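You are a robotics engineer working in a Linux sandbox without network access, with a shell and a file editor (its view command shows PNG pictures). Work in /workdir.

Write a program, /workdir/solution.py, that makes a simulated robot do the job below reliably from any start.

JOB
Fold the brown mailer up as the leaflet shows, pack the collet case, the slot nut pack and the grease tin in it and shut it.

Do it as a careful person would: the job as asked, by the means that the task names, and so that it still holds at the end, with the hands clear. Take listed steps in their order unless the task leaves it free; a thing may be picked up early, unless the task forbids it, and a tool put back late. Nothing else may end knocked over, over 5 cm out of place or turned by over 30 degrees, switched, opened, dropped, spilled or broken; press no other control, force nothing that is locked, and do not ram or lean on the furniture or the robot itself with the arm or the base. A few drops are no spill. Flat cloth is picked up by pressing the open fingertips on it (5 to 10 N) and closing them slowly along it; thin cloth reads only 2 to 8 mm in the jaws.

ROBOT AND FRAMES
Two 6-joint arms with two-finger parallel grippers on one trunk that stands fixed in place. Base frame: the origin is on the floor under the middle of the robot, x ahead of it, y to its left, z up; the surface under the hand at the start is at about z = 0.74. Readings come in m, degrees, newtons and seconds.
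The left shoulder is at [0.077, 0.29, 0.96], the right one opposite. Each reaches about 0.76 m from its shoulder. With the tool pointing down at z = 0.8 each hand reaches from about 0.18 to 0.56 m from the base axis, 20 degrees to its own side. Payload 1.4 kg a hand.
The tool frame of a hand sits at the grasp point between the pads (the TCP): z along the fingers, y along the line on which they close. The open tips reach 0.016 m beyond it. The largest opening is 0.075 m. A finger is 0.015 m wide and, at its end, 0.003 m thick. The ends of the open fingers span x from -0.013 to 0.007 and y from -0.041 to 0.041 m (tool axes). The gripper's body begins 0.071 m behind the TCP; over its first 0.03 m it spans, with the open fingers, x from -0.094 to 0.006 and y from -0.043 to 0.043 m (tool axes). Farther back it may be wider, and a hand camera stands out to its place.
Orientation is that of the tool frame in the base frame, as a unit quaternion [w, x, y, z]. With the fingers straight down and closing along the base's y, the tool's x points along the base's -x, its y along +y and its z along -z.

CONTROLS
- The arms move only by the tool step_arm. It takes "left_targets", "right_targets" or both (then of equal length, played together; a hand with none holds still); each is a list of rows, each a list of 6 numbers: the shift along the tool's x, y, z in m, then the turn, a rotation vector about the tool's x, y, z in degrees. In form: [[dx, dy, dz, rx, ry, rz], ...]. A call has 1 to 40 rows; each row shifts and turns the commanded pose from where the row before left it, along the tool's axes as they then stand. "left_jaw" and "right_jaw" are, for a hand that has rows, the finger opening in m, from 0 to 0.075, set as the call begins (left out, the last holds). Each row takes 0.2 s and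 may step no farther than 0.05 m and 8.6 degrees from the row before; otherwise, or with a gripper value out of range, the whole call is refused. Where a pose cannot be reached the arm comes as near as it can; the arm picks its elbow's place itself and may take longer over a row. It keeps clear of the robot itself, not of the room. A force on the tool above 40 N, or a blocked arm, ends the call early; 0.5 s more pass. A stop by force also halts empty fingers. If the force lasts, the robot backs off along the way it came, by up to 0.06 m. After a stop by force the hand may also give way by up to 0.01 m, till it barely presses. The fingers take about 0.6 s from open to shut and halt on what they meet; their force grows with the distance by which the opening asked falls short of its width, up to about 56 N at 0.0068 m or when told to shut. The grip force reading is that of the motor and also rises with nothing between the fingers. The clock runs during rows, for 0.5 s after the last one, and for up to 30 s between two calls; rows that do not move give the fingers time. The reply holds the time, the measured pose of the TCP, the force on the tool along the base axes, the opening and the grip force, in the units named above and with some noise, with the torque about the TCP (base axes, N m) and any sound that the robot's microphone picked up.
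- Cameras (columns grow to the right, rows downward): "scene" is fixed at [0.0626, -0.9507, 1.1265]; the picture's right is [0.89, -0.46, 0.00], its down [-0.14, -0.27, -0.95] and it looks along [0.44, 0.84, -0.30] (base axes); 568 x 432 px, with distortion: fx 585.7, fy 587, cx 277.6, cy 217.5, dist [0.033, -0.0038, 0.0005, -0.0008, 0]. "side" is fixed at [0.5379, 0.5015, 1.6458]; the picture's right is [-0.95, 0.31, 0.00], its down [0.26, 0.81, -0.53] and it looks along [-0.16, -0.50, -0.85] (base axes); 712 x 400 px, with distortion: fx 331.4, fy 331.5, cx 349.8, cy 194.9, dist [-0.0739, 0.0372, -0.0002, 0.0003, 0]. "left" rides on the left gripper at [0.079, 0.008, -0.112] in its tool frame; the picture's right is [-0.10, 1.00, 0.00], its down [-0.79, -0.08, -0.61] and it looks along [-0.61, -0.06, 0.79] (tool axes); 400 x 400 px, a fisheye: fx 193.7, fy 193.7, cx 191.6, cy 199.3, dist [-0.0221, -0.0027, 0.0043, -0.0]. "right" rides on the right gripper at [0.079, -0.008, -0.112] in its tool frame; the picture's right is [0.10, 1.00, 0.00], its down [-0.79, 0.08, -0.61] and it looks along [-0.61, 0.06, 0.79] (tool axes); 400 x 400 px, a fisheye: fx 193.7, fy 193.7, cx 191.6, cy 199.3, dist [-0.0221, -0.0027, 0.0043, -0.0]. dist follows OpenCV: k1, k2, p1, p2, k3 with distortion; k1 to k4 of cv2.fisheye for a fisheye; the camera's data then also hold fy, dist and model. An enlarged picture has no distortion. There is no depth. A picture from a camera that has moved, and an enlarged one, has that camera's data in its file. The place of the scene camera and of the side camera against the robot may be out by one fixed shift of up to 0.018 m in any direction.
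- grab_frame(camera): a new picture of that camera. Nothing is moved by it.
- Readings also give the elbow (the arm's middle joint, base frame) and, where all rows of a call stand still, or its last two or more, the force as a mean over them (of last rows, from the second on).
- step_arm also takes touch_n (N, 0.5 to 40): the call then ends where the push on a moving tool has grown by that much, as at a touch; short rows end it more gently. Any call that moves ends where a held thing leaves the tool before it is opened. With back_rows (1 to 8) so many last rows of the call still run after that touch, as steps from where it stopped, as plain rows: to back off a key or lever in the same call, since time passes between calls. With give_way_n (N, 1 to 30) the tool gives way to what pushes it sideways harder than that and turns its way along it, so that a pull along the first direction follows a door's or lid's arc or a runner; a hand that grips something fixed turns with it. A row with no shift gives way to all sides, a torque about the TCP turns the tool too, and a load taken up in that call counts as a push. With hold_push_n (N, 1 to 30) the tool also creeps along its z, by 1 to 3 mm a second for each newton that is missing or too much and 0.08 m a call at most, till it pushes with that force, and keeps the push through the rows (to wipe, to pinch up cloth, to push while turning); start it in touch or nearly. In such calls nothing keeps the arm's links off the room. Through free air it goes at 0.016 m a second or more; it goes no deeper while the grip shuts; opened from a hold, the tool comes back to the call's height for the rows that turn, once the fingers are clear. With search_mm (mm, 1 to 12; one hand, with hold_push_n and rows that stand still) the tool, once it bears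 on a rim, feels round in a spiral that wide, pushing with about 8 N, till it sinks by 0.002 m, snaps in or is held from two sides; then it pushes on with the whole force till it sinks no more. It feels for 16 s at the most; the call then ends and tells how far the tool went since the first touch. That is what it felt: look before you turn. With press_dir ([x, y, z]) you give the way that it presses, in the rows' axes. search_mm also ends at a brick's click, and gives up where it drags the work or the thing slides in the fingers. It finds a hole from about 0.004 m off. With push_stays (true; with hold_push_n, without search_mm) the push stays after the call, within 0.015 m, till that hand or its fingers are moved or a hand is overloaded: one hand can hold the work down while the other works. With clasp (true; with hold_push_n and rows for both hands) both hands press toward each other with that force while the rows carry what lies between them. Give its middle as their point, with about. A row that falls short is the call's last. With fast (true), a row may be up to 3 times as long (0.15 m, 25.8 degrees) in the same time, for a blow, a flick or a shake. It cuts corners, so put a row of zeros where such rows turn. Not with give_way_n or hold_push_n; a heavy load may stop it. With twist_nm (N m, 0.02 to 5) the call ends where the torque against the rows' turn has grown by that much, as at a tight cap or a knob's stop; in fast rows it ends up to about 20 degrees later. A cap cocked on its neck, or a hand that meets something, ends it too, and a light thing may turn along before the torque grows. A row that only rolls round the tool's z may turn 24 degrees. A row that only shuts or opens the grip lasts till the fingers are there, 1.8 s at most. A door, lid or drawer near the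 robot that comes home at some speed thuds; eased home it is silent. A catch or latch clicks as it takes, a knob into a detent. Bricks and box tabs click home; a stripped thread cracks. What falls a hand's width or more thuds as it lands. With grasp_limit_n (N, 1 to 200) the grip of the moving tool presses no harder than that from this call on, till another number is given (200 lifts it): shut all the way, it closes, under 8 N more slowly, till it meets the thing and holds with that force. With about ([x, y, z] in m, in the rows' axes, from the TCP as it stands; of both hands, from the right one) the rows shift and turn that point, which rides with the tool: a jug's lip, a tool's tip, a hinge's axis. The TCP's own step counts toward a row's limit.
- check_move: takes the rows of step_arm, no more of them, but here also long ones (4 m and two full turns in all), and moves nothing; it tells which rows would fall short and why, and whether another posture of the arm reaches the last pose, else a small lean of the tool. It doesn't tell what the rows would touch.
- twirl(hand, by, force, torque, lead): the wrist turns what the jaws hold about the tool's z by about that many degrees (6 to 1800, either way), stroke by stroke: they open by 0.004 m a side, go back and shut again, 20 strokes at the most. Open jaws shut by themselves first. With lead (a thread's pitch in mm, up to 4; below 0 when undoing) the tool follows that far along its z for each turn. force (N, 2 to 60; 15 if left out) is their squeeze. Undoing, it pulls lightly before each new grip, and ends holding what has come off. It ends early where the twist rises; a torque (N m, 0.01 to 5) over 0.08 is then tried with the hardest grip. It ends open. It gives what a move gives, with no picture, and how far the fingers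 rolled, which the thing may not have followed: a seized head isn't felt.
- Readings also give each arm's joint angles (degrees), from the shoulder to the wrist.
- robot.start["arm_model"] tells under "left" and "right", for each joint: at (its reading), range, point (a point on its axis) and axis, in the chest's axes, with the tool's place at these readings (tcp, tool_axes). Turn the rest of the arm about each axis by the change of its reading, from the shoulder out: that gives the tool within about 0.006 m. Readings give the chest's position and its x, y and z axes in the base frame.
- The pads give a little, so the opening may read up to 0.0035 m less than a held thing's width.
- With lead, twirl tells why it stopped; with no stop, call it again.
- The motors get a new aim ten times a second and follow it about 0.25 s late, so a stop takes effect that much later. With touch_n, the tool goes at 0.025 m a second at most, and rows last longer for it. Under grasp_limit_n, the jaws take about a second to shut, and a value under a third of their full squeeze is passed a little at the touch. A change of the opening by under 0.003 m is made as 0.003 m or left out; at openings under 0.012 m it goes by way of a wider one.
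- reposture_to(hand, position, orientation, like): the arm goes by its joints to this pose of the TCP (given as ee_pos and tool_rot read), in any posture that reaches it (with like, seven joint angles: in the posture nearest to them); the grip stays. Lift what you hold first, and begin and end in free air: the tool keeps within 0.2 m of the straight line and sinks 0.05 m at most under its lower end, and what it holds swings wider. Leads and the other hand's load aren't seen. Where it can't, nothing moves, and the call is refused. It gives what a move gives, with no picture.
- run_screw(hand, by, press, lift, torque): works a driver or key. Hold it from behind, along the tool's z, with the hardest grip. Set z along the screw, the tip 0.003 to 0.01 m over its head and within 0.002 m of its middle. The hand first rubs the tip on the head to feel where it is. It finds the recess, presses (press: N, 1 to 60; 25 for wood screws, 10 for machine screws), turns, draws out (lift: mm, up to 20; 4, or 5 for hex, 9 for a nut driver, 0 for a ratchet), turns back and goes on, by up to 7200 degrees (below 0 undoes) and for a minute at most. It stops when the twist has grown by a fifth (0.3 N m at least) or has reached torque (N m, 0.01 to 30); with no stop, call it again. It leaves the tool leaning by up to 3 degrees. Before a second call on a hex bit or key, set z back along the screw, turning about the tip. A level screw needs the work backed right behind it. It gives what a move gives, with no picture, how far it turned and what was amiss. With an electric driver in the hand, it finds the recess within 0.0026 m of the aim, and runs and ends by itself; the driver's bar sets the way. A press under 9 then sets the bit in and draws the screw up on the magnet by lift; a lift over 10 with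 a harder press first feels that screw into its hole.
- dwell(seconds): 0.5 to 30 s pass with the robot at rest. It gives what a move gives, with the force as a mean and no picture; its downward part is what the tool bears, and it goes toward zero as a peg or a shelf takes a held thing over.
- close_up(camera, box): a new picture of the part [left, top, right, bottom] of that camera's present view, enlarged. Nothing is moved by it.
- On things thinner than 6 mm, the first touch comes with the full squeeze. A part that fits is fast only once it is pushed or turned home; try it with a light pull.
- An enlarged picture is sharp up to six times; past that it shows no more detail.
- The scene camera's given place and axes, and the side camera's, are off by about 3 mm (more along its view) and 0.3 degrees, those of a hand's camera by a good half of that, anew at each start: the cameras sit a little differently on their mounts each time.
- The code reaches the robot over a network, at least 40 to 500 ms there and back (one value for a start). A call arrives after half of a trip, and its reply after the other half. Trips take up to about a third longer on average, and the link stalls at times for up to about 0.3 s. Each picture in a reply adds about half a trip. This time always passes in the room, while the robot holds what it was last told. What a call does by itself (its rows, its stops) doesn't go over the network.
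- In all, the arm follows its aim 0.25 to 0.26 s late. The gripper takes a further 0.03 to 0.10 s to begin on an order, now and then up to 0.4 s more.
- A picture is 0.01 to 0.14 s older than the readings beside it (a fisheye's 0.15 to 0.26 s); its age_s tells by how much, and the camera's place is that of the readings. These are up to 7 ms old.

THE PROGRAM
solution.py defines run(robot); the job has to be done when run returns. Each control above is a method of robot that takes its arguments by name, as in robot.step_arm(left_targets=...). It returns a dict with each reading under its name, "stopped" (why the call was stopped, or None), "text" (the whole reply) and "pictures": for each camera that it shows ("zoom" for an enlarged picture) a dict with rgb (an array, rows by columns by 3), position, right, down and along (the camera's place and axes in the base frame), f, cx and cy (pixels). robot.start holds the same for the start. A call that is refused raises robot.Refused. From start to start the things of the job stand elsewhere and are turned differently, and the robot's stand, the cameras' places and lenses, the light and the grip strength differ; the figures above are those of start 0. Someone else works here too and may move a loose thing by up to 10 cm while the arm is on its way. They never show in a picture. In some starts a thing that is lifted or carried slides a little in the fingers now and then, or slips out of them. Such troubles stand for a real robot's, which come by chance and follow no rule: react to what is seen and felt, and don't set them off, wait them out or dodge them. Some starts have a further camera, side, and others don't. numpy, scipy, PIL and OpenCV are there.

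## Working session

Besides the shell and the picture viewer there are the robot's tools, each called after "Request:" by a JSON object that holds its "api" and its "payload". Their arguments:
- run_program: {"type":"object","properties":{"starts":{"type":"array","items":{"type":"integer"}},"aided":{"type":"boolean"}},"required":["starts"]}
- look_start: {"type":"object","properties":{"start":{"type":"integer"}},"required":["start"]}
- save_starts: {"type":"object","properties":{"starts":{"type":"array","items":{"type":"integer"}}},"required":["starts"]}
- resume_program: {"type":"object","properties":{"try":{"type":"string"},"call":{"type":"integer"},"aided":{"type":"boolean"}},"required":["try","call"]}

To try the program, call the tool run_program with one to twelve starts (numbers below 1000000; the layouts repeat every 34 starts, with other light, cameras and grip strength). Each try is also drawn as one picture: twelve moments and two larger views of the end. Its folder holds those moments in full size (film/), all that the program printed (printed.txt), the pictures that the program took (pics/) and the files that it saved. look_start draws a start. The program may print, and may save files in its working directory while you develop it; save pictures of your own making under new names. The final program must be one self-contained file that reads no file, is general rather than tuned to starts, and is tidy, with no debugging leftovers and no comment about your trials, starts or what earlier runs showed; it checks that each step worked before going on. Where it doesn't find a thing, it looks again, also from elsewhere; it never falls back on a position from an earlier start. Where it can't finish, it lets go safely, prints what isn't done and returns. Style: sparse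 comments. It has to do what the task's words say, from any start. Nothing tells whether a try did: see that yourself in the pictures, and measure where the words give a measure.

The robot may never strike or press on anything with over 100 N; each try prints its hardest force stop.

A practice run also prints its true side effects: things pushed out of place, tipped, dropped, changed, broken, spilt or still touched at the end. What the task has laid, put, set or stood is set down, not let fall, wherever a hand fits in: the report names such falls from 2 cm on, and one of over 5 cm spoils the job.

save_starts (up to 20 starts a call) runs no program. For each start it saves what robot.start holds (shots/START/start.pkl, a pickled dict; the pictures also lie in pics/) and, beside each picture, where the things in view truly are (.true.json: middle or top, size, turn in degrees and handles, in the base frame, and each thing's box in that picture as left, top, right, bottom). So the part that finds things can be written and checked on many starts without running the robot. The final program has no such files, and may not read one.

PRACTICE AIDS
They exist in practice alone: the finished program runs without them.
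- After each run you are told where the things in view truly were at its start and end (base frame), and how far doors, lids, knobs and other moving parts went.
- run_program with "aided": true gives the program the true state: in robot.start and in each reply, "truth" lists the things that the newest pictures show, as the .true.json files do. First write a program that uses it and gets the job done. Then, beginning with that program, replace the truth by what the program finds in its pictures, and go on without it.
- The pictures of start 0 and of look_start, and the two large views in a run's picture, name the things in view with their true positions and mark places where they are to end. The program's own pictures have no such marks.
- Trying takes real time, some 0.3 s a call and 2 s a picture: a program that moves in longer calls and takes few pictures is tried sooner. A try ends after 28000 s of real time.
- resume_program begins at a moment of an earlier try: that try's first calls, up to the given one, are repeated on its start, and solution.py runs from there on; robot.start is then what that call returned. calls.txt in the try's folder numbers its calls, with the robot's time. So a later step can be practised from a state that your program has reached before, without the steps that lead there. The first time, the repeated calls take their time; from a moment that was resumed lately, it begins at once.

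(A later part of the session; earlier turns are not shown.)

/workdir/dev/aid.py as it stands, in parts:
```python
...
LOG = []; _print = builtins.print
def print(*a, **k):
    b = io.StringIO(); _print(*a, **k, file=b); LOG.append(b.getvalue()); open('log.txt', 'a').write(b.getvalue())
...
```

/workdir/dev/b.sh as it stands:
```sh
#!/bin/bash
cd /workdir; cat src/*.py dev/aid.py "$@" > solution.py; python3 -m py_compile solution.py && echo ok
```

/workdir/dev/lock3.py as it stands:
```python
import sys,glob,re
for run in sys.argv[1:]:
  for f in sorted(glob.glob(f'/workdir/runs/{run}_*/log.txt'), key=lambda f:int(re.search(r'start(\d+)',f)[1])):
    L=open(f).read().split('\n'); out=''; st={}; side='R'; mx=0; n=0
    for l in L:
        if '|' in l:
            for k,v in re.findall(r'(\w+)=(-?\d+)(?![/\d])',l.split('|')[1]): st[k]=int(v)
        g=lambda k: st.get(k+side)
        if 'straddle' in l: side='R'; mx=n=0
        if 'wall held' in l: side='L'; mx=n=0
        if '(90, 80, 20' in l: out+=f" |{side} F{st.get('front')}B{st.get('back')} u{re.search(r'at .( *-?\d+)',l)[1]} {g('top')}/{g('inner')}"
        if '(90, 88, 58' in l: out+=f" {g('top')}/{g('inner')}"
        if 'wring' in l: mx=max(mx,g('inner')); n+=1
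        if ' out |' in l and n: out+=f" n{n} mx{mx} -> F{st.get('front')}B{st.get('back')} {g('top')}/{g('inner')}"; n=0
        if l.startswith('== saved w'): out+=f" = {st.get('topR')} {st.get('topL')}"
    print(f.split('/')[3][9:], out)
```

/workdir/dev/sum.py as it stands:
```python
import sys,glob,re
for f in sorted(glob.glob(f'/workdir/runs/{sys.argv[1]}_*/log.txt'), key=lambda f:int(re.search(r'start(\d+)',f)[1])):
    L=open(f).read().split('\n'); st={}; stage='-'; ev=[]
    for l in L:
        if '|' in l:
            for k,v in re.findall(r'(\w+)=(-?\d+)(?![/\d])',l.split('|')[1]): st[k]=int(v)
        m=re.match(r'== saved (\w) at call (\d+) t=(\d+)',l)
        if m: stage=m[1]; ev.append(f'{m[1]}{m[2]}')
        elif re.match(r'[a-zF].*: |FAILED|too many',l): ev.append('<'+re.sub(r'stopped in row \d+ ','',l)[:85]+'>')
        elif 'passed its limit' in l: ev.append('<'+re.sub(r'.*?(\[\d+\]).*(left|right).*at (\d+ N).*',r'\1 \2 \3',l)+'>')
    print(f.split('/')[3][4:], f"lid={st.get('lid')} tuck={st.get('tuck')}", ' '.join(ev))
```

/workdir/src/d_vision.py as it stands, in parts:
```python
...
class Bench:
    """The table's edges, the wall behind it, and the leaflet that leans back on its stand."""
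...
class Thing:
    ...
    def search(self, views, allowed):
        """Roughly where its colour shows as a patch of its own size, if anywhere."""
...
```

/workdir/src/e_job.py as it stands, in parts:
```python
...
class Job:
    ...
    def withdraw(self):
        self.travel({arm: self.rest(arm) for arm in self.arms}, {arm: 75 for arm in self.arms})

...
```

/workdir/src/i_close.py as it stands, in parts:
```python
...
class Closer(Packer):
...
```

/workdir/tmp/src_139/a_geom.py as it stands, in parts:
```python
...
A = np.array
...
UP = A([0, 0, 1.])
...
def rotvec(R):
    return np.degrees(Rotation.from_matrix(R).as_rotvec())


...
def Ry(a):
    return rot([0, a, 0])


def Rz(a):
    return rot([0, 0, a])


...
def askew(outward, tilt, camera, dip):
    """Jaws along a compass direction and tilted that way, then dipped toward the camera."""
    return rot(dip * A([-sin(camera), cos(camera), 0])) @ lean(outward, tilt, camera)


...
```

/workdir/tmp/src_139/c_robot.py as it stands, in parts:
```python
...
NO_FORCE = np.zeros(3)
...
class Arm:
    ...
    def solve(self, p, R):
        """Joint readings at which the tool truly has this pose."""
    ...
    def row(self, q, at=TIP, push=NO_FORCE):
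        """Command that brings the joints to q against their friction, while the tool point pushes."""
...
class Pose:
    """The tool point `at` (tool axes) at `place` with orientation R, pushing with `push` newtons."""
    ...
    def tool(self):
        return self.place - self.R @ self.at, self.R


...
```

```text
truly, parts that move: brown mailer left front ear turns from 90 (shut) to 0 (open) degrees: -0 at the start, -5.5 to 143.3 on the way, 89.5 at the end; brown mailer left back ear turns from 90 (shut) to 0 (open) degrees: 0 at the start, -4 to 136.7 on the way, 89.5 at the end; brown mailer front wall turns from 90 (shut) to 0 (open) degrees: 0 at the start, -0.1 to 139.5 on the way, 89.7 at the end; brown mailer left outer wall turns from 90 (shut) to 0 (open) degrees: -0 at the start, -0.6 to 90.5 on the way, 89.5 at the end; brown mailer left wall top turns from 90 (shut) to 0 (open) degrees: 0 at the start, -0.4 to 98.7 on the way, 94.8 at the end; brown mailer left inner wall turns from 90 (shut) to 0 (open) degrees: 0 at the start, -0.3 to 110.6 on the way, 84.4 at the end; brown mailer left lid wing turns from 90 (shut) to 0 (open) degrees: 0 at the start, -5.7 to 96.6 on the way, 43 at the end; brown mailer back wall turns from 90 (shut) to 0 (open) degrees: -0 at the start, -0 to 91.4 on the way, 90.6 at the end
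[696] seen [299.2 233.  -42.1] err [-13.8   1.    0.5] beL=90/84 wingL=43/48 topL=95/67 innerL=84/103 beR=90/83 topR=88/78
  [697] text: left hand short: row 19 (row 19: the arm would meet the robot's body; short by 0.014 m and 6.0 degrees)
too many stops

start 251: the program ran to its end; ended at 1112 s after 553 calls; force stops 0; side effects: none; picture: runs/151_start251/film.png
truly, at the start (base frame, m): brown mailer middle [0.42, 0.181, 0.741], turned -179.0 degrees; collet case middle [0.329, -0.203, 0.75], turned 24.0 degrees; brown mailer inside top [0.42, 0.177, 0.743], turned -179.0 degrees; slot nut pack middle [0.561, -0.13, 0.751], turned 49.0 degrees; grease tin middle [0.274, 0.359, 0.749], turned -20.0 degrees; brown mailer right front ear middle [0.306, 0.259, 0.741], turned to -0.0 degrees (shut 90.0, open 0.0); brown mailer right outer wall middle [0.3, 0.179, 0.741], turned to -0.0 degrees (shut 90.0, open 0.0); brown mailer right wall top middle [0.27, 0.179, 0.741], turned to 0.0 degrees (shut 90.0, open 0.0); brown mailer right inner wall middle [0.241, 0.179, 0.741], turned to 0.0 degrees (shut 90.0, open 0.0); brown mailer front wall middle [0.419, 0.261, 0.741], turned to 0.0 degrees (shut 90.0, open 0.0); brown mailer right back ear middle [0.308, 0.1, 0.741], turned to 0.0 degrees (shut 90.0, open 0.0); brown mailer right lid wing middle [0.321, 0.019, 0.741], turned to 0.0 degrees (shut 90.0, open 0.0); brown mailer back wall middle [0.421, 0.1, 0.741], turned to -0.0 degrees (shut 90.0, open 0.0); brown mailer tuck flap middle [0.424, -0.054, 0.741], turned to -0.0 degrees (shut 90.0, open 0.0); brown mailer lid middle [0.423, 0.022, 0.741], turned to -0.0 degrees (shut 90.0, open 0.0); brown mailer left front ear middle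 [0.533, 0.262, 0.741], turned to -0.0 degrees (shut 90.0, open 0.0)
truly, at the end (base frame, m): brown mailer middle [0.396, 0.02, 0.741], turned -92.0 degrees; collet case middle [0.4, -0.021, 0.753], turned -4.0 degrees; brown mailer inside top [0.4, 0.02, 0.743], turned -92.0 degrees; slot nut pack middle [0.392, 0.066, 0.754], turned -5.0 degrees; grease tin middle [0.384, 0.024, 0.752], turned -100.0 degrees; brown mailer left wall top middle [0.4, 0.11, 0.795], turned to 79.8 degrees (shut 90.0, open 0.0); brown mailer left front ear middle [0.369, 0.112, 0.767], turned to 89.5 degrees (shut 90.0, open 0.0); brown mailer left outer wall middle [0.4, 0.114, 0.768], turned to 89.6 degrees (shut 90.0, open 0.0); brown mailer left inner wall middle [0.4, 0.107, 0.77], turned to 99.4 degrees (shut 90.0, open 0.0); brown mailer left lid wing middle [0.4, 0.103, 0.773], turned to 88.8 degrees (shut 90.0, open 0.0); brown mailer left back ear middle [0.43, 0.109, 0.766], turned to 89.5 degrees (shut 90.0, open 0.0); brown mailer right wall top middle [0.393, -0.07, 0.794], turned to 92.1 degrees (shut 90.0, open 0.0); leaflet middle [0.593, -0.408, 0.873], turned -89.0 degrees; brown mailer right front ear middle [0.362, -0.068, 0.767], turned to 89.5 degrees (shut 90.0, open 0.0); brown mailer right outer wall middle [0.392, -0.073, 0.768], turned to 89.5 degrees (shut 90.0, open 0.0); brown mailer right inner wall middle [0.393, -0.066, 0.768], turned to 87.2 degrees (shut 90.0, open 0.0)
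truly, parts that move: brown mailer right front ear turns from 90 (shut) to 0 (open) degrees: -0 at the start, -9.4 to 142.5 on the way, 89.5 at the end; brown mailer right outer wall turns from 90 (shut) to 0 (open) degrees: -0 at the start, -0.1 to 90.5 on the way, 89.5 at the end; brown mailer right wall top turns from 90 (shut) to 0 (open) degrees: 0 at the start, 0 to 94.9 on the way, 92.1 at the end; brown mailer right inner wall turns from 90 (shut) to 0 (open) degrees: 0 at the start, 0 to 108.4 on the way, 87.2 at the end; brown mailer front wall turns from 90 (shut) to 0 (open) degrees: 0 at the start, -0.3 to 139.2 on the way, 89.2 at the end; brown mailer right back ear turns from 90 (shut) to 0 (open) degrees: 0 at the start, -1.2 to 137.6 on the way, 89.5 at the end; brown mailer right lid wing turns from 90 (shut) to 0 (open) degrees: 0 at the start, 0 to 91.9 on the way, 88.7 at the end; brown mailer back wall turns from 90 (shut) to 0 (open) degrees: -0 at the start, -0 to 91.4 on the way, 91.2 at the end
[545] off | 396,20 y-92.4 t0 
[548] seen [394.7  32.3 -90.2] err [-1.3 12.3  2.2] lid=91/83 outerL=90/86 topL=80/62 innerL=99/105 topR=92/55 innerR=87/107
== saved z at call 548 t=1106
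```

```bash
cd /workdir; python3 dev/sum.py 151 | cut -c1-420; python3 dev/lock3.py 151 | cut -c1-200
```

```text
start239 lid=91 tuck=88 s40 a56 <[76] right 40 N> <raising the front wall: (right hand): the force on the tool passed its limit at 40 N > f87 b122 e208 w352 <picking up the collet case: a pose is out of reach> <picking up the collet case: (left hand): the held thing left the tool; the commanded > <[462] left 40 N> <packing the grease tin: (left hand): the force on the tool passed its limit at 40 N (> p471 <squaring t
start240 lid=91 tuck=88 s40 a76 f102 b139 e249 w381 <picking up the collet case: (right hand): the held thing left the tool; the commanded> <carrying the grease tin: (left hand): the held thing left the tool; the commanded pos> p532 z582
start242 lid=91 tuck=88 s40 <bringing the mailer into place: a finger slips off the edge> <bringing the mailer into place: a finger slips off the edge> <bringing the mailer into place: a finger slips off the edge> a155 f182 b217 e308 w455 p558 z608
start243 lid=91 tuck=88 s38 <picking up the collet case: (right hand): the held thing left the tool; the commanded> a100 f124 b159 e246 w400 <carrying the grease tin: (left hand): the held thing left the tool; the commanded pos> p487 z531
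start244 lid=91 tuck=88 s40 <picking up the grease tin: the grease tin is not in the hand> a89 f115 b150 e224 <squaring the mailer up: a finger slips off the edge> <squaring the box up: a pose is out of reach> <squaring the box up: a pose is out of reach> w397 p466 <squaring the box up: a pose is out of reach> <squaring the box up: a pose is out of reach> z550
start245 lid=91 tuck=88 s36 a98 f126 b159 e215 w344 p413 z463
start246 lid=1 tuck=None s36 a114 <[134] right 40 N> <raising the front wall: (right hand): the force on the tool passed its limit at 40 N > f145 b180 e282 <rolling a side wall in: a pose is out of reach> <rolling a side wall in: a pose is out of reach> <rolling a side wall in: a pose is out of reach> <rolling a side wall in: a pose is out of reach> <rolling a side wall in: a pose is out of reach> <rolling a side wal
start251 lid=91 tuck=88 s40 <bringing the mailer into place: a finger slips off the edge> <bringing the mailer into place: a finger slips off the edge> a126 f150 b185 e254 w369 <picking up the collet case: a pose is out of reach> p469 <squaring the box up: a pose is out of reach> z548
start260 lid=91 tuck=88 s40 a83 f110 b145 e208 w363 p451 z501
start263 lid=1 tuck=None s38 a56 f83 b118 e175 <too many stops>
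start266 lid=0 tuck=None s36 <picking up the collet case: (right hand): the held thing left the tool; the commanded> a140 <[157] right 40 N> <raising the front wall: (right hand): the force on the tool passed its limit at 40 N > f168 b204 e261 <squaring the box up: a pose is out of reach> <squaring the box up: (left hand): the arm was blocked (hand on something outside); th> w431 <picking up the collet case: the coll
start269 lid=4 tuck=1 s40 <picking up the slot nut pack: (right hand): the held thing left the tool; the command> a120 f145 <[164] left 40 N> <raising the back wall: (left hand): the force on the tool passed its limit at 40 N (t> <raising the back wall: the finger slips off the edge> b229 e285 <squaring the box up: (left hand): the arm was blocked (hand on something outside); th> <squaring the box up: (left hand): th
239  |R F84B76 u-60 73/25 63/81 n11 mx113 -> F88B88 78/100 |L F88B88 u-68 91/15 96/49 n11 mx109 -> F89B89 81/98 = 86 81
240  |R F82B77 u-59 75/27 67/76 n9 mx110 -> F88B88 80/101 |L F88B88 u-67 89/14 98/50 n11 mx107 -> F89B89 84/95 = 89 84
242  |R F83B77 u-60 72/31 66/78 n8 mx110 -> F88B88 80/100 |L F88B88 u-65 91/14 99/45 n11 mx109 -> F89B89 84/95 = 91 84
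243  |R F83B78 u-62 74/26 65/78 n17 mx113 -> F88B88 83/98 |L F88B88 u-65 85/25 98/44 n6 mx109 -> F89B89 82/98 = 88 82
244  |R F83B78 u-62 76/30 70/79 n8 mx110 -> F88B88 81/99 |L F88B88 u-67 93/13 91/57 n6 mx102 -> F89B89 83/96 = 93 83
245  |R F84B78 u-60 76/24 70/74 n8 mx110 -> F88B88 79/100 |L F88B88 u-66 85/30 98/48 n6 mx107 -> F89B89 82/97 = 92 82
246 
251  |R F83B79 u-62 76/27 74/73 n8 mx108 -> F88B88 82/99 |L F88B88 u-65 91/15 90/58 n11 mx111 -> F89B89 80/99 = 94 80
260  |R F82B76 u-59 73/28 62/82 n14 mx116 -> F88B88 80/100 |L F88B88 u-67 90/14 98/44 n11 mx106 -> F89B89 83/96 = 89 83
263  |R F84B77 u-60 74/23 66/79
266  |R F83B78 u-62 75/24 72/72 n6 mx110 -> F88B88 78/100 |L F88B88 u-66 87/17 98/51 n11 mx109 -> F89B89 80/99 = 88 80
269  |R F84B78 u-61 73/26 66/78 n9 mx111 -> F88B88 77/102 |L F88B88 u-66 87/24 98/48 n6 mx111 -> F89B89 80/98 = 84 80
```

```bash
cd /workdir && echo 246; awk '/== saved e/{f=1} f' runs/151_start246/log.txt | cut -c1-220 | head -14; grep stations runs/151_start246/log.txt; echo 263; awk '/== saved e/{f=1} f' runs/151_start263/log.txt | cut -c1-170 | sed -n '2,4p;14,50p'
```

```text
246
== saved e at call 282 t=730
[286] span -6 z -0.2 -0.3 | 365,136 y-86.3 t0 lid=1
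[288] drag [[-204, 0], [204, 0]] [3, 3] [369.1 135.3 -86.7] -> [368. 135. -90.] | 362,136 y-88.1 t0 back=79
[291] seen [366.9 133.9 -88.4] err [ 4.9 -2.1 -0.4] feL=90/78 beR=81/74
  [295] text: left hand short: row 12 (row 12: the arm would meet the robot's body; short by 0.004 m and 1.0 degrees)
rolling a side wall in: a pose is out of reach
[305] seen [366.6 134.5 -88.5] err [ 4.6 -1.5 -0.1] feL=90/79 beR=81/74 topR=0/-5
  [309] text: left hand short: row 12 (row 12: the arm would meet the robot's body; short by 0.005 m and 1.0 degrees)
rolling a side wall in: a pose is out of reach
[319] seen [367.  133.6 -88.4] err [ 5.  -2.4 -0. ] feL=90/79 topL=0/-3 beR=81/74 topR=0/-5
  [323] text: left hand short: row 12 (row 12: the arm would meet the robot's body; short by 0.004 m and 1.0 degrees)
rolling a side wall in: a pose is out of reach
[333] seen [366.9 134.5 -88.5] err [ 4.9 -1.5 -0.1] feL=90/79 outerL=0/3 beR=81/74 topR=0/-6
  [337] text: left hand short: row 12 (row 12: the arm would meet the robot's body; short by 0.003 m and 1.0 degrees)
stations [376.  70. -90.] [368. 135. -90.] [391.   56.4 -90. ]
263
[179] straddle at [-95   0   3] F [  1  -1 -10] w43.7 | 369,64 y-88.5 t0 
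[183] prised 27 r50/54 at [-194   -4   22] F [6 2 0] w52.3 | 369,64 y-88.4 t0 outerR=4 topR=10 innerR=9
[184] prised 63 r47/54 at [-171   -4   42] F [2 1 0] w52.0 | 369,64 y-88.4 t0 topR=39 innerR=17
[203] (90, 88, 58, 0, 36, 56, 3, 42, 1) at [-60  -3  22] F [-1  1 -2] w56.2 | 369,64 y-88.4 t0 outerR=88 topR=66 innerR=79
[207] wring -16 at [-88  -1  21] F [ -3  -1 -16] w15.3 | 369,63 y-88.6 t0 back=80 innerR=104
[208] wring -8 at [-90  -1  20] F [ -4   0 -15] w10.4 | 369,63 y-88.6 t0 outerR=90 topR=69 innerR=109
[209] wring -3 at [-90   0  19] F [ -1   1 -14] w8.8 | 369,63 y-88.6 t0 back=81 topR=71
[210] wring 2 at [-89  -1  19] F [  1   2 -15] w8.6 | 369,63 y-88.6 t0 
[211] wring 7 at [-89  -1  19] F [  8   4 -18] w9.4 | 369,63 y-88.6 t0 feR=90 topR=74 innerR=106
[212] wring 11 at [-89  -1  20] F [ 10   4 -17] w11.2 | 369,63 y-88.6 t0 topR=78 innerR=102
  [213] text: right hand short: row 2 (row 2: the arm would meet the other arm; short by 0.01 m and 2.0 degrees)
  [214] text: right hand short: row 1 (row 1: the arm would meet the other arm; short by 0.025 m and 5.0 degrees)
  [215] text: right hand short: row 1 (row 1: the arm would meet the other arm; short by 0.019 m and 5.0 degrees)
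  [216] text: right hand short: row 1 (row 1: the arm would meet the other arm; short by 0.018 m and 4.0 degrees)
  [217] text: right hand short: row 1 (row 1: the arm would meet the other arm; short by 0.018 m and 5.0 degrees)
[217] wring -8 at [-89  -8   7] F [  9   2 -12] w11.7 | 370,64 y-88.1 t1 topR=70 innerR=110
  [218] text: right hand short: row 1 (row 1: the arm would meet the other arm; short by 0.018 m and 5.0 degrees)
[218] wring -3 at [-89  -8   7] F [  9   3 -12] w11.7 | 370,64 y-88.1 t1 
  [219] text: right hand short: row 1 (row 1: the arm would meet the other arm; short by 0.019 m and 5.0 degrees)
[219] wring 2 at [-89  -8   8] F [ 10   3 -13] w11.7 | 370,64 y-88.1 t1 
  [220] text: right hand short: row 1 (row 1: the arm would meet the other arm; short by 0.019 m and 4.0 degrees)
[220] wring 7 at [-88  -9   8] F [  9   2 -13] w11.4 | 370,64 y-88.1 t1 outerL=1
  [221] text: right hand short: row 1 (row 1: the arm would meet the other arm; short by 0.019 m and 4.0 degrees)
[221] wring 11 at [-88  -9   8] F [  8   3 -13] w11.4 | 370,64 y-88.1 t1 
  [222] text: right hand short: row 1 (row 1: the arm would meet the other arm; short by 0.02 m and 4.0 degrees)
  [223] text: right hand short: row 1 (row 1: the arm would meet the other arm; short by 0.026 m and 5.0 degrees)
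  [224] text: right hand short: row 1 (row 1: the arm would meet the other arm; short by 0.02 m and 5.0 degrees)
  [225] text: right hand short: row 1 (row 1: the arm would meet the other arm; short by 0.018 m and 4.0 degrees)
  [226] text: right hand short: row 1 (row 1: the arm would meet the other arm; short by 0.019 m and 5.0 degrees)
[226] wring -8 at [-88  -9   8] F [  9   3 -12] w11.7 | 371,64 y-87.8 t1 topR=65 innerR=115
  [227] text: right hand short: row 1 (row 1: the arm would meet the other arm; short by 0.018 m and 5.0 degrees)
too many stops
```

```bash
cd /workdir && echo 266; awk '/== saved e/{f=1} f' runs/151_start266/log.txt | grep -v "wring\|(90\|prised\|near" | cut -c1-200 | sed -n '14,75p'; grep stations runs/151_start266/log.txt
```

```text
266
[314] out | 364,31 y-90.2 t0 front=88 back=88 topR=78
[323] seen [359.   30.8 -90.7] err [-5.  -0.2 -0.2] 
[328] wall held at [-85  -1  55] F [  0   1 -15] w0.0 | 364,31 y-90.5 t0 
[334] let go | 364,31 y-90.2 t0 topL=10 innerL=7
[340] under at [-191   -3    6] F [ 0 -1  0] w32.0 | 364,31 y-90.2 t0 topR=80 innerR=99
[341] scooped | 364,31 y-90.2 t0 lid=0 outerL=17 topL=11 innerL=8 topR=85 innerR=96
  [357] text: left hand short: row 4 (row 4: the arm would meet the robot's body; short by 0.004 m and 1.0 degrees)
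  [358] text: left hand short: row 16 (row 16: the arm would meet the robot's body; short by 0.004 m and 1.0 degrees)
  [359] text: left hand short: row 16 (row 16: the arm would meet the robot's body; short by 0.004 m and 1.0 degrees)
  [360] text: left hand short: row 18 (row 18: the arm would meet the robot's body; short by 0.004 m and 1.0 degrees)
  [367] text: left hand short: row 5 (row 5: the arm would meet the robot's body; short by 0.007 m and 2.0 degrees)
  [371] text: heard: click, click
[377] out | 364,30 y-90.3 t0 front=89 back=89 innerL=99
[385] seen [359.   31.1 -90.5] err [-5.   1.1 -0.2] topR=88/81 innerR=92/99
  [393] text: right hand short: row 4 (row 4: the arm would meet the other arm; short by 0.008 m and 2.0 degrees)
squaring the box up: a pose is out of reach
[408] seen [354.8  34.6 -88.4] err [-4.2 -0.4 -0.8] topR=88/81 innerR=92/99
  [416] stopped: stopped in row 4 (left hand): the arm was blocked (hand on something outside); the commanded pose is now the m
squaring the box up: stopped in row 4 (left hand): the arm was blocked (hand on something outside); the commanded pose is now the measured one
[431] seen [355.   34.6 -88.4] err [-4.  -0.4 -0.7] lid=1/4 topR=88/81 innerR=92/99
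== saved w at call 431 t=886
[431] collet case shown 69 | 359,35 y-87.7 t0 
[434] collet [ 318. -407.] err [-7.  1.] -0
picking up the collet case: the collet case is not in the hand
[443] collet [ 251. -473.] err [-7.  0.] 1
[450] collet [ 250.5 -472.5] err [-7.5  0.5] -0
[462] collet [ 297.5 -427. ] err [-7.5  0. ] -1
[465] seen [354.7  34.4 -88.4] err [-4.3 -0.6 -0.7] topR=88/81 innerR=92/99
[465] collet case shown 52 | 359,35 y-87.7 t0 
[468] collet [ 298.5 -426. ] err [-6.5  1. ] -2
[480] down at [-51  -4   5] F [-1  3 -4] w41.8 | 359,35 y-87.9 t0 
[486] seen [354.3  34.6 -88.2] err [-4.7 -0.4 -0.5] topR=88/80 innerR=92/99
[486] collet case shown 344 | 359,35 y-87.7 t0 
[486] {'coll': ([50, -4, 13], 0), 'slot': ([319, -109, 11], 0), 'grea': ([-447, -103, 9], 0)} | 359,35 y-87.7 t0 
[486] slot nut pack shown 104 | 359,35 y-87.7 t0 
[489] slot n [ 256.5 -289. ] err [-6.5 -1. ] 0
  [495] stopped: stopped in row 5 (right hand): the held thing left the tool; the commanded pose is now the measured one
picking up the slot nut pack: stopped in row 5 (right hand): the held thing left the tool; the commanded pose is now the measured one
[498] slot n [ 258. -289.] err [-7. -1.] 0
[505] slot n [ 258. -289.] err [-7. -1.] 1
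[516] down at [48 -7  5] F [ 0  1 -7] w37.7 | 359,35 y-87.6 t0 
[522] seen [354.4  34.5 -88.3] err [-4.6 -0.5 -0.6] lid=1/4 topR=88/80 innerR=92/99
[522] slot nut pack shown 692 | 359,35 y-87.7 t0 
[522] {'coll': ([50, -4, 13], 0), 'slot': ([-45, -4, 14], 0), 'grea': ([-447, -103, 9], 0)} | 359,35 y-87.7 t0 
[522] grease tin shown 48 | 359,35 y-87.7 t0 
[525] grease [234. 478.] err [-4.  0.] 0
[536] down at [ -4 -18  -1] F [ 0  2 -9] w43.5 | 359,35 y-87.7 t0 
[542] seen [354.9  34.6 -88.5] err [-4.1 -0.4 -0.8] lid=1/4 topR=88/80 innerR=92/99
[542] grease tin shown 524 | 359,35 y-87.7 t0 
[542] {'coll': ([50, -4, 13], 0), 'slot': ([-55, -2, 14], 0), 'grea': ([-4, -19, 12], 0)} | 359,35 y-87.7 t0 
== saved p at call 542 t=1079
too many stops
stations [382.  35. -90.] [362.   30.5 -90. ] [392.   33.6 -90. ]
```

```bash
cd /workdir && echo 269; awk '/== saved e/{f=1} f' runs/151_start269/log.txt | grep -v "wring\|(90\|prised\|near" | cut -c1-200 | sed -n '14,40p'; grep stations runs/151_start269/log.txt; cat src/i_close.py
```

```text
269
  [379] text: left hand short: row 18 (row 18: the arm would meet the robot's body; short by 0.01 m and 2.0 degrees)
  [380] text: left hand short: row 18 (row 18: the arm would meet the robot's body; short by 0.004 m and 1.0 degrees)
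  [383] text: heard: click, click
[389] out | 378,38 y-89.4 t0 front=89 back=89 innerL=98 innerR=95
[397] seen [367.7  40.5 -88.7] err [-10.3   2.5   0.7] topR=84/80 innerR=95/99
  [405] stopped: stopped in row 5 (left hand): the arm was blocked (hand on something outside); the commanded pose is now the m
squaring the box up: stopped in row 5 (left hand): the arm was blocked (hand on something outside); the commanded pose is now the measured one
[418] seen [368.1  39.9 -88.8] err [-9.9  1.9  0.6] outerL=90/85 topR=84/80 innerR=95/99
  [426] stopped: stopped in row 5 (left hand): the arm was blocked (hand on something outside); the commanded pose is now the m
squaring the box up: stopped in row 5 (left hand): the arm was blocked (hand on something outside); the commanded pose is now the measured one
[439] seen [367.9  39.5 -88.7] err [-10.1   2.5   0.3] outerL=90/84 topR=84/80 innerR=95/99
== saved w at call 439 t=1000
[439] collet case shown 77 | 378,37 y-89.1 t0 
[442] collet [ 319.5 -449. ] err [-1.5  2. ] 2
[454] down at [-51  -6   2] F [-1  0 -3] w41.6 | 378,37 y-89.4 t0 
[460] seen [368.   40.  -88.6] err [-10.    3.    0.4] topR=84/79 innerR=95/100
[460] collet case shown 333 | 378,37 y-89.1 t0 
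[460] {'coll': ([50, -7, 13], 0), 'slot': ([362, -68, 11], 0), 'grea': ([-460, -80, 9], 0)} | 378,37 y-89.1 t0 
[460] slot nut pack shown 90 | 378,37 y-89.1 t0 
[463] slot n [ 311.7 -324. ] err [-4.3  2. ] -0
[477] down at [46 -8  1] F [ 0  1 -5] w37.4 | 378,37 y-88.8 t0 
[483] seen [368.1  39.9 -88.6] err [-9.9  2.9  0.5] topR=84/79 innerR=95/100
[483] slot nut pack shown 664 | 378,37 y-89.1 t0 
[483] {'coll': ([50, -7, 13], 0), 'slot': ([-46, -7, 14], 0), 'grea': ([-460, -80, 9], 0)} | 378,37 y-89.1 t0 
[483] grease tin shown 53 | 378,37 y-89.1 t0 
[486] grease [275.5 498.5] err [-15.5   2.5] 0
  [493] stopped: stopped in row 5 (left hand): the held thing left the tool; the commanded pose is now the measured one
stations [382.  40. -90.] [362.   40.9 -90. ] [392.   33.6 -90. ]


# ---------------------------------------------------------------- shutting
# Tuck flap, push on it, draw along it.
FLAP_BEND = ((2, 3, 0), (12, 6.2, .8), (25, 6.5, .8), (40, 6.5, .5), (70, 6.2, 0), (82, 5.7, .6))
# Lid, tuck flap, push on the flap, push on the lid.
FLAP_IN = ((52, 86, 5.7, 3), (53, 102, 6, 4.5), (54, 118, 6.2, 5.5), (62, 116, 5.8, 6.5), (68, 110, 5.6, 6.5), (72, 105, 5.4, 6.5))


class Closer(Packer):
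    def both(self, pose, *stages, **options):
        return self.rig.lines({arm: [pose(arm, *stage) for stage in stages] for arm in self.arms}, **options)

    def on_lid(self, arm, lid, push=0., gap=0, draw=0., along=50, u=30):
        """Fingertips on the outside of the lid."""
        return self.on_panel(arm, 'lid', {'back': 90, 'lid': lid}, (u, 107 + along, -4 - gap), lean(165, 42, 175), CORNER, A([0, draw, push]), True)

    def on_flap(self, lid, tuck, push=0., gap=0, draw=0.):
        """The left fingertips on the outside of the tuck flap, as square to it as the wrist allows."""
        R = Rx(np.clip(lid + tuck - 90, -22, 42)) @ lean(180, np.interp(tuck, (0, 50), (36, 24)), 180)
        return self.on_panel(self.left, 'tuck', {'back': 90, 'lid': lid, 'tuck': tuck}, (-35, 246, -2.5 - gap + .5 * push), R, CORNER, A([0, draw, push]), True)

    def approach_flap(self, lid, tuck):
        self.rig.swing({self.left: self.at(self.left, (-150, -10, 190), lean(172, 40, 180), CORNER)}, {self.left: 0})
        self.rig.move(self.left, self.on_flap(38, tuck / 2, 0, 22), self.on_flap(lid, tuck), speed=60, rest=0)

    def raise_lid(self):
        """Lift a lid whose flap has stayed outside, with a finger under the flap, and bend the flap anew."""
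        rig, (L, R), lid, tuck = self.rig, self.arms, self.angles['lid'], min(self.angles['tuck'], 60)

        def pose(lid, push=0., gap=0, out=0):
            return self.on_panel(L, 'tuck', {'back': 90, 'lid': lid, 'tuck': tuck}, (-40 - out, 243, 6 + gap), ACROSS, TIP - UP * 9, -push * UP, True)

        self.travel({L: pose(lid, 0, 6, 90), R: self.shim(R, 60, 30)}, {L: 0, R: 0})
        rig.move(R, self.shim(R, 12, 8), self.shim(R, 12), self.shim(R, 12, 0, 10), speed=30)
        rig.move(L, pose(lid, 0, 6), *(pose(a, 1) for a in np.linspace(lid, min(lid, 64), 2)), speed=60)
        tell(self, 'raised', L)
        rig.move(L, pose(66, 0, 4), pose(66, 0, 8, 100), speed=60)
        tell(self, 'off', L)
        self.approach_flap(50, tuck - 8)
        rig.move(L, *(self.on_flap(51, *stage) for stage in ((60, 2), (76, 4), (100, 5.5, 0, 1), (125, 5.5, 0, 1.5))), speed=35)
        tell(self, 'bent', L, CORNER)
        rig.wait(8)
        rig.move(L, self.on_flap(51, 105, 3), self.on_flap(51, 84, 1.5), speed=35)
        tell(self, 'bent', L, CORNER)
        rig.move(R, self.shim(R, 12), self.shim(R, 14, 4), self.shim(R, 50, 10), speed=40)

    def tuck_wings(self):
        """Each hand pinches a wing, turns it in and tips the lid, which comes to rest on the right fingers."""
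        rig, (L, R), back, start = self.rig, self.arms, self.angles['back'], self.angles['lid']

        def pose(arm, lid, wing, draw=0, out=0, aside=0, skew=54):
            way, wing = A([cos(skew), -sin(skew), 0]), max(wing, min(self.angles['wing' + END[arm.side]], 80))
            pose = self.on_panel(arm, 'wingL', {'back': back, 'lid': lid, 'wingL': wing}, (-108, 180, -aside) - unit((1, -1, 0)) * out, aim(way, A([0, -1, 0])))
            pose.push += self.axes @ Rx(lid) @ A([0, -.9, -.6]) * draw
            return pose

        def let_go(arm):
            rig.move(arm, pose(arm, 40, 87), jaw=18, rest=3)
            rig.move(arm, pose(arm, 39, 87, 0, 30, 0, 58), pose(arm, 25, 80, 0, 45, 50, 62), speed=60)

        self.travel({arm: pose(arm, start, 0, 0, 60) for arm in self.arms}, {arm: 36 for arm in self.arms})
        self.both(pose, (start, 0), speed=60)
        for arm in self.arms:
            rig.settle(arm)
        self.both(pose, (start, 0), jaws={arm: 0 for arm in self.arms}, rest=4)
        tell(self, 'pinched', L)
        tell(self, 'pinched', R)
        self.both(pose, (min(start, 3), 30), (3, 60), (6, 91, .6), speed=60)
        tell(self, 'over', L)
        for arm in self.arms:
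            self.still_pinched(arm)
        self.both(pose, (14, 91, 1), (41, 91, 1), speed=40)
        tell(self, 'tipped', L)
        rig.wait(4)
        rig.lines({R: [pose(R, 41, 90, 2)], L: [pose(L, 40, 88)]}, speed=40)
        let_go(L)
        self.approach_flap(38, 0)
        rig.lines({R: [pose(R, 41, 88)], L: [self.on_flap(41, 2, 1.8)]}, speed=25)
        let_go(R)
        tell(self, 'off', L, CORNER)
        rig.swing({R: self.shim(R, 70, 40)}, {R: 0})
        rig.move(R, self.shim(R, 30, 4), speed=60)
        rig.settle(R)
        rig.move(R, self.shim(R, 0, 3), self.shim(R), self.shim(R, 0, 0, 6), speed=30)
        tell(self, 'shim', R, TIP - UP * 9)

    def bend_flap(self):
        """Bend the flap while the lid rests on the right fingers, then draw these out."""
        rig, (L, R) = self.rig, self.arms
        for tuck, push, draw in FLAP_BEND:
            rig.move(L, self.on_flap(51, tuck, push, 0, draw), speed=35)
        rig.move(R, self.shim(R), self.shim(R, 5, 3), self.shim(R, 50, 10), speed=40)
        tell(self, 'unshim', L, CORNER)

    def press_home(self, share):
        """Hold the flap bent in while the other hand presses the lid down."""
        rig, (L, R) = self.rig, self.arms
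        rig.swing({R: self.at(R, (-150, 40, 125), lean(165, 42, 175), CORNER)})
        rig.move(R, self.on_lid(R, 50, 0, 20), self.on_lid(R, 50), speed=60)
        for lid, tuck, push, press in FLAP_IN:
            rig.lines({L: [self.on_flap(lid, tuck, push * share)], R: [self.on_lid(R, lid, press * share, 0, 1)]}, speed=30)
            tell(self, f'{lid} {tuck}', L, CORNER)
        rig.move(L, self.on_flap(72, 103), self.on_flap(66, 100, 0, 25), self.on_flap(60, 90, 0, 60), speed=40)
        tell(self, 'off', R, CORNER)
        for step in ((80, 8), (90, 12), (90, 20)):
            rig.move(R, self.on_lid(R, *step), speed=30)
            tell(self, f'{step}', R, CORNER)
        rig.wait(8)
        rig.move(R, self.on_lid(R, 90), self.on_lid(R, 90, 0, 50), speed=30)
        tell(self, 'off')

    def shut(self):
        def reached(*angles):
            expected.update(zip(('lid', 'tuck', 'wingL', 'wingR'), angles))

        def step():
            again = self.angles['lid'] > 35
            if again:
                reached((55, 15), (self.angles['tuck'], 10), (87, 4), (87, 4))
                self.raise_lid()
            else:
                self.square_box()
                reached((20, 15), (0, 6), (50, 20), (50, 20))
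                self.tuck_wings()
                reached((50, 15), (40, 20), (87, 4), (87, 4))
                self.bend_flap()
            reached((60, 20), (50, 20), (87, 4), (87, 4))
            self.press_home(.75 if again else 1)
            reached((90, 8), (90, 20), (90, 0), (90, 0))

        expected = {}
        self.attempt('shutting the lid', step, expected, lambda: self.stand(78, 'lid') and self.stand(65, 'tuck'), 4)
        if len(self.locked) < 2:
            raise Trouble('a side wall is no longer locked')
```

```bash
cd /workdir && for s in 239 240 242 243 244 245 251 260 266 269; do echo == $s $(grep stations runs/151_start$s/log.txt); grep -E -B3 -A1 "squaring the box|clasped|carried" runs/151_start$s/log.txt | grep -E "squaring the box|clasped|carried|short|stopped|seen" | cut -c1-150 | head -9; done; sed -n 398,408p runs/151_start269/calls.txt | cut -c1-250
```

```text
== 239 stations [376. 35. -90.] [374. 82.7 -90. ] [392. 33.6 -90. ]
[336] seen [374.8  82.7 -91. ] err [-8.2  2.7  0.5] back=89/86 lid=1/4 wingL=2/5 topR=86/81 innerR=93/99
[343] clasped at [-81   1  16] F [5 1 0] w20.2 | 382,79 y-91.2 t0 
[343] clasped at [-83   2  15] F [6 1 0] w20.6 | 382,79 y-91.2 t0 
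[345] carried | 399,32 y-89.7 t0 
[352] seen [392.6  33.4 -89.7] err [-6.4  1.4 -0. ] lid=1/4 topR=86/81 innerR=93/99
[478] clasped at [-82  13  26] F [ 6  4 -7] w20.6 | 388,-9 y-117.0 t0 
[478] clasped at [-81   5  16] F [4 0 0] w20.0 | 388,-9 y-117.0 t0 
  [479] text: right hand short: row 9 (row 9: the arm would meet the other arm; short by 0.005 m and 3.0 degrees)
squaring the box up: a pose is out of reach
== 240 stations [376. 35. -90.] [374. 82.7 -90. ] [392. 33.6 -90. ]
[365] seen [376.6  79.8 -89.1] err [-8.4 -5.2 -0.8] outerL=90/86 innerL=95/99 topR=89/81 innerR=90/99
[372] clasped at [-83   4  14] F [ 5  1 -2] w20.4 | 385,87 y-88.2 t0 
[372] clasped at [-81   0  15] F [6 1 0] w20.4 | 385,87 y-88.2 t0 
[374] carried | 402,42 y-88.8 t0 
[381] seen [394.3  36.3 -89.9] err [-7.7 -5.7 -1.1] lid=0/3 topL=84/80 innerL=95/99 topR=89/81 innerR=90/99
== 242 stations [376. 35. -90.] [374. 103.6 -90. ] [392. 47.3 -90. ]
[438] seen [376.1 106.2 -90.3] err [-12.9   5.2   0.3] lid=1/4 innerL=95/99 topR=92/80 innerR=88/99
[446] clasped at [-82   2  15] F [5 0 0] w20.8 | 389,102 y-90.6 t0 
[446] clasped at [-81   3  17] F [ 6  1 -1] w20.5 | 389,102 y-90.6 t0 
[448] carried | 405,45 y-90.0 t0 
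[455] seen [391.7  50.1 -89.2] err [-13.3   5.1   0.8] back=89/86 lid=1/5 innerL=95/99 topR=92/80 innerR=88/99
== 243 stations [385. 40. -90.] [368. 72.3 -90. ] [392. 33.6 -90. ]
[383] seen [370.1  72.1 -90. ] err [-4.9  3.1  0.6] topR=89/81 innerR=90/99
[391] clasped at [-82   5  14] F [ 5 -1  0] w20.0 | 375,69 y-90.6 t0 
[391] clasped at [-82   1  14] F [5 0 0] w20.5 | 375,69 y-90.6 t0 
[393] carried | 397,30 y-90.5 t0 
[400] seen [392.4  33.3 -89.8] err [-4.6  3.3  0.7] lid=1/5 topR=89/81 innerR=90/99
== 244 stations [376. 35. -90.] [374. 37.3 -90. ] [392. 33.6 -90. ]
[357] seen [374.2  46.7 -84.6] err [-7.8  9.7  1.8] back=89/86 lid=0/4 topR=93/81
  [364] text: left hand short: row 4 (row 4: the arm would meet the other arm; short by 0.008 m and 2.0 degrees)
squaring the box up: a pose is out of reach
[377] seen [374.3  55.4 -85.1] err [-7.7 10.4  1.9] back=89/86 lid=0/5 innerL=96/99 topR=93/80
  [384] text: right hand short: row 4 (row 4: the arm would meet the other arm; short by 0.006 m and 1.0 degrees)
squaring the box up: a pose is out of reach
[397] seen [368.7  60.7 -82.9] err [-8.3  9.7  1.6] back=89/85 lid=0/6 wingL=7/11 topL=83/80 innerL=96/99 topR=93/80
  [473] text: left hand short: row 4 (row 4: the arm would meet the other arm; short by 0.007 m and 1.0 degrees)
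squaring the box up: a pose is out of reach
== 245 stations [376. 35. -90.] [374. 103.6 -90. ] [392. 33.6 -90. ]
[327] seen [375.6 102.8 -86.7] err [-13.4  11.8   1.8] lid=0/4 topR=92/81 innerR=87/99
[335] clasped at [-82   3  15] F [6 1 0] w20.5 | 389,92 y-88.5 t0 
[335] clasped at [-82   4  15] F [4 0 0] w20.0 | 389,92 y-88.5 t0 
[337] carried | 403,23 y-91.5 t0 
[344] seen [391.2  33.4 -89.7] err [-11.8  10.4   1.8] back=89/86 lid=1/5 wingR=0/4 topR=92/80 innerR=87/99
== 251 stations [385. 35. -90.] [386. 30.5 -90. ] [392. 33.6 -90. ]
  [473] text: right hand short: row 1 (row 1: the arm would meet the other arm; short by 0.02 m and 0.0 degrees)
squaring the box up: a pose is out of reach
[485] seen [ 407.8   -8.1 -117.6] err [ 0.8 12.9  2.5] tuck=0/11 wingL=4/15 topL=80/62 innerL=99/104 wingR=0/6
[492] clasped at [-84   3  12] F [ 6  0 -2] w20.7 | 410,-16 y-120.1 t0 topR=92 innerR=87
[492] clasped at [-79   4  14] F [4 1 1] w21.1 | 410,-16 y-120.1 t0 
[494] carried | 392,20 y-93.2 t0 
[501] seen [390.   30.4 -91.2] err [-2.  10.4  2. ] tuck=0/9 wingL=4/9 topL=80/61 innerL=99/104 wingR=0/4 topR=92/54 innerR=87/106
== 260 stations [376. 75. -90.] [374. 124.5 -90. ] [392. 33.6 -90. ]
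[346] seen [377.6 123.5 -90.9] err [-4.4  6.5  0.3] topR=88/81 innerR=92/99
[354] clasped at [-83   3  15] F [ 5  0 -1] w20.1 | 382,118 y-91.2 t0 
[354] clasped at [-81   5  16] F [5 1 0] w20.8 | 382,118 y-91.2 t0 
[356] carried | 397,28 y-90.3 t0 
[363] seen [393.7  34.8 -90.2] err [-3.3  6.8  0.1] lid=1/4 topR=88/81 innerR=92/99
== 266 stations [382. 35. -90.] [362. 30.5 -90. ] [392. 33.6 -90. ]
[385] seen [359.   31.1 -90.5] err [-5.   1.1 -0.2] topR=88/81 innerR=92/99
  [393] text: right hand short: row 4 (row 4: the arm would meet the other arm; short by 0.008 m and 2.0 degrees)
squaring the box up: a pose is out of reach
[408] seen [354.8  34.6 -88.4] err [-4.2 -0.4 -0.8] topR=88/81 innerR=92/99
  [416] stopped: stopped in row 4 (left hand): the arm was blocked (hand on something outside); the commanded pose is now the m
squaring the box up: stopped in row 4 (left hand): the arm was blocked (hand on something outside); the commanded pose is now the measured one
[431] seen [355.   34.6 -88.4] err [-4.  -0.4 -0.7] lid=1/4 topR=88/81 innerR=92/99
== 269 stations [382. 40. -90.] [362. 40.9 -90. ] [392. 33.6 -90. ]
[397] seen [367.7  40.5 -88.7] err [-10.3   2.5   0.7] topR=84/80 innerR=95/99
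  [405] stopped: stopped in row 5 (left hand): the arm was blocked (hand on something outside); the commanded pose is now the m
squaring the box up: stopped in row 5 (left hand): the arm was blocked (hand on something outside); the commanded pose is now the measured one
[418] seen [368.1  39.9 -88.8] err [-9.9  1.9  0.6] outerL=90/85 topR=84/80 innerR=95/99
  [426] stopped: stopped in row 5 (left hand): the arm was blocked (hand on something outside); the commanded pose is now the m
squaring the box up: stopped in row 5 (left hand): the arm was blocked (hand on something outside); the commanded pose is now the measured one
[439] seen [367.9  39.5 -88.7] err [-10.1   2.5   0.3] outerL=90/84 topR=84/80 innerR=95/99
  [530] text: right hand short: row 4 (row 4: the arm would meet the other arm; short by 0.008 m and 2.0 degrees)
squaring the box up: a pose is out of reach
398 921.4 s step_arm
399 924.3 s step_arm
400 926.5 s step_arm
401 929.2 s step_arm
402 930.7 s step_arm
403 933.0 s step_arm
404 934.8 s step_arm
405 936.7 s step_arm
406 938.6 s step_arm
407 941.7 s step_arm
408 943.4 s step_arm
```

```bash
cd /workdir && echo 239; awk '/== saved w/{f=1} f' runs/151_start239/log.txt | cut -c1-190 | grep -v " shown " | head -42; echo 251;  awk '/== saved w/{f=1} f' runs/151_start251/log.txt | cut -c1-190 | grep -v " shown " | sed -n '10,30p'
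```

```text
239
== saved w at call 352 t=728
[356] collet [ 291.  -465.5] err [-4.   2.5] 1
[368] collet [ 255.5 -227. ] err [-4.5  2. ] 1
[371] seen [392.4  34.  -89.6] err [-6.6  2.   0.1] lid=1/4 topR=86/81 innerR=93/99
  [375] text: left hand short: row 2 (row 2: the arm would meet the other arm; short by 0.024 m and 0.0 degrees)
[376] collet [ 256.5 -227.5] err [-3.5  1.5] 0
  [380] text: left hand short: row 4 (row 4: the arm would meet the other arm; short by 0.009 m and 0.0 degrees)
picking up the collet case: a pose is out of reach
[384] collet [ 246.8 -216.9] err [-7.2  0.1] -1
[389] collet [ 248.8 -215.9] err [-5.2  1.1] -1
  [396] stopped: stopped in row 5 (left hand): the held thing left the tool; the commanded pose is now the measured one
picking up the collet case: stopped in row 5 (left hand): the held thing left the tool; the commanded pose is now the measured one
[399] collet [ 253.3 -198.9] err [-5.7  0.1] 0
[406] collet [ 253.3 -198.9] err [-5.7  0.1] 0
[418] down at [46 -6  6] F [-1  1 -5] w41.4 | 388,-9 y-117.2 t0 lid=-3
[424] seen [ 380.8   -6.  -116.7] err [-7.2  3.   0.5] lid=-2/3 topR=86/81 innerR=93/99
[424] {'coll': ([3, 6, 13], 0), 'slot': ([362, 38, 11], 0), 'grea': ([-175, -250, 9], 0)} | 388,-9 y-117.2 t0 
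[427] slot n [ 251.5 -345. ] err [-4.5  3. ] 1
[441] down at [46 -6  2] F [ 0  0 -3] w37.6 | 388,-9 y-116.8 t0 
[447] seen [ 381.5   -6.7 -116.7] err [-6.5  2.3  0.2] tuck=0/-4 topR=86/81
[447] {'coll': ([6, 6, 13], 0), 'slot': ([-45, -5, 14], 0), 'grea': ([-177, -249, 9], 0)} | 388,-9 y-116.8 t0 
[450] grease [238.5 264.5] err [-7.5  3.5] 0
[461] down at [ 3  1 21] F [ -1   2 -12] w42.7 | 388,-9 y-117.0 t0 
  [462] stopped: stopped in row 2 (left hand): the force on the tool passed its limit at 40 N (the readings are from after the 
packing the grease tin: stopped in row 2 (left hand): the force on the tool passed its limit at 40 N (the readings are from after the stop); the commanded pose is now the measured one
[471] seen [ 381.1   -7.1 -116.6] err [-6.9  1.9  0.2] tuck=0/-3 topR=86/81
[471] {'coll': ([6, 8, 13], 0), 'slot': ([-54, -2, 14], 0), 'grea': ([3, 4, 32], 0)} | 388,-9 y-116.8 t0 
== saved p at call 471 t=925
[478] clasped at [-82  13  26] F [ 6  4 -7] w20.6 | 388,-9 y-117.0 t0 
[478] clasped at [-81   5  16] F [4 0 0] w20.0 | 388,-9 y-117.0 t0 
  [479] text: right hand short: row 9 (row 9: the arm would meet the other arm; short by 0.005 m and 3.0 degrees)
squaring the box up: a pose is out of reach
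[492] seen [379.7  38.5 -90.7] err [-6.3  2.5  0.5] topL=82/78 innerL=97/100 topR=86/81
  [500] text: right hand short: row 5 (row 5: the arm would meet the other arm; short by 0.005 m and 1.0 degrees)
squaring the box up: a pose is out of reach
[513] seen [373.2  44.5 -87.7] err [-5.8  3.5  0.2] topL=82/77 innerL=97/100 topR=86/80
[520] pinched at [-108   54  126] F [0 0 0] w2.0 | 380,42 y-88.2 t0 topL=82
[520] pinched at [-107   55  130] F [-1 -1  0] w2.0 | 380,42 y-88.2 t0 
[521] over at [-83  22 123] F [ 1  0 -1] w1.9 | 382,42 y-88.5 t0 lid=5 wingL=91 wingR=90
[522] tipped at [-82 -13  92] F [ 1 -1 -2] w1.9 | 383,42 y-87.6 t0 back=91 lid=39
[531] off at [-37 -38 160] F [ 0 -2 -2] w0.0 | 383,43 y-87.6 t0 tuck=4 wingL=86 wingR=86
[537] shim at [-86 -39  57] F [ 1  2 -5] w0.0 | 383,43 y-87.6 t0 
251
[398] collet [ 256.  -249.5] err [8.  6.5] 2
[401] seen [ 407.6   -9.  -117.6] err [ 0.6 12.   2.5] topR=94/80 innerR=86/99
[404] collet [ 256.  -249.5] err [8.  6.5] 2
[418] down at [-54  -3   4] F [ 0  1 -7] w41.7 | 407,-21 y-120.1 t0 
[425] fit 0.014 | 407,-21 y-120.1 t0 
[425] seen [ 407.7   -8.1 -117.6] err [ 0.7 12.9  2.5] topR=94/79
[425] {'coll': ([52, 0, 13], 0), 'slot': ([306, 106, 11], 0), 'grea': ([-262, -306, 9], 0)} | 407,-21 y-120.1 t0 
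[428] slot n [ 357.  -328.5] err [12.  10.5] 3
[442] down at [46 -5  1] F [ 2  0 -5] w37.4 | 407,-21 y-120.1 t0 
[449] fit 0.013 | 407,-21 y-120.1 t0 
[449] seen [ 407.1   -8.  -117.7] err [ 0.1 13.   2.4] 
[449] {'coll': ([52, 0, 13], 0), 'slot': ([-47, -7, 14], 0), 'grea': ([-262, -306, 9], 0)} | 407,-21 y-120.1 t0 
[452] grease [257. 366.] err [-17.   7.] 0
[463] down at [ -2 -14  16] F [ -1   5 -14] w43.7 | 407,-21 y-120.1 t0 
[469] fit 0.010 | 407,-21 y-120.1 t0 
[469] seen [ 407.7   -8.6 -117.6] err [ 0.7 12.4  2.5] tuck=0/3
[469] {'coll': ([52, 0, 13], 0), 'slot': ([-48, -6, 14], 0), 'grea': ([-5, -11, 12], 0)} | 407,-21 y-120.1 t0 
== saved p at call 469 t=940
  [473] text: right hand short: row 1 (row 1: the arm would meet the other arm; short by 0.02 m and 0.0 degrees)
squaring the box up: a pose is out of reach
[485] fit 0.016 | 407,-21 y-120.1 t0 
```

```bash
cd /workdir && cat > dev/x2.py <<'E'
def check(job, poses):
    rows = {}
    for arm, seq in poses.items():
        p0, R0 = arm.sent; out = []; keep = arm.goal, arm.way, arm.trim
        for pose in seq:
            p, R = arm.row(arm.solve(*pose.tool()), pose.at, pose.push)
            out.append(np.r_[R0.T @ (p - p0) / 1000, rotvec(R0.T @ R)].tolist()); p0, R0 = p, R
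        arm.goal, arm.way, arm.trim = keep; arm.push = NO_FORCE; rows[arm.name + '_targets'] = out
    return job.rig.robot.check_move(**rows)['text']
def run(robot):
    job = Closer(robot); job.bench = Bench(job.views); job.withdraw(); first = True
    xs = np.arange(400, 320, -4)
    for arm in job.arms[:1]:
      for tilt in (-24, -8, 0, 11):
        for dip in (38, 34, 30):
            line = []
            for y in (-60, 0, 40, 80, 120, 160, 200, 240):
                R = Rz(-90) @ Ry(tilt) @ askew(180, 0, -90, dip)
                t = check(job, {arm: [Pose((400, y, 100), R, A([0, 0, 7.]))] + [Pose((x - 2, y, 28), R, A([0, 0, 7.]), -14 * UP) for x in xs]})
                if first: print(t); first = False
                m = re.search(r'row[s]? (\d+)', t)
                line.append(f"{xs[int(m[1]) - 2] if m else 0}{'b' if 'body' in t else 'o' if 'other' in t else 'j'}")
            print(arm.name, 'tilt', tilt, 'dip', dip, *line)
    _print(''.join(LOG))
E
dev/b.sh dev/x2.py
```

```text
ok
```

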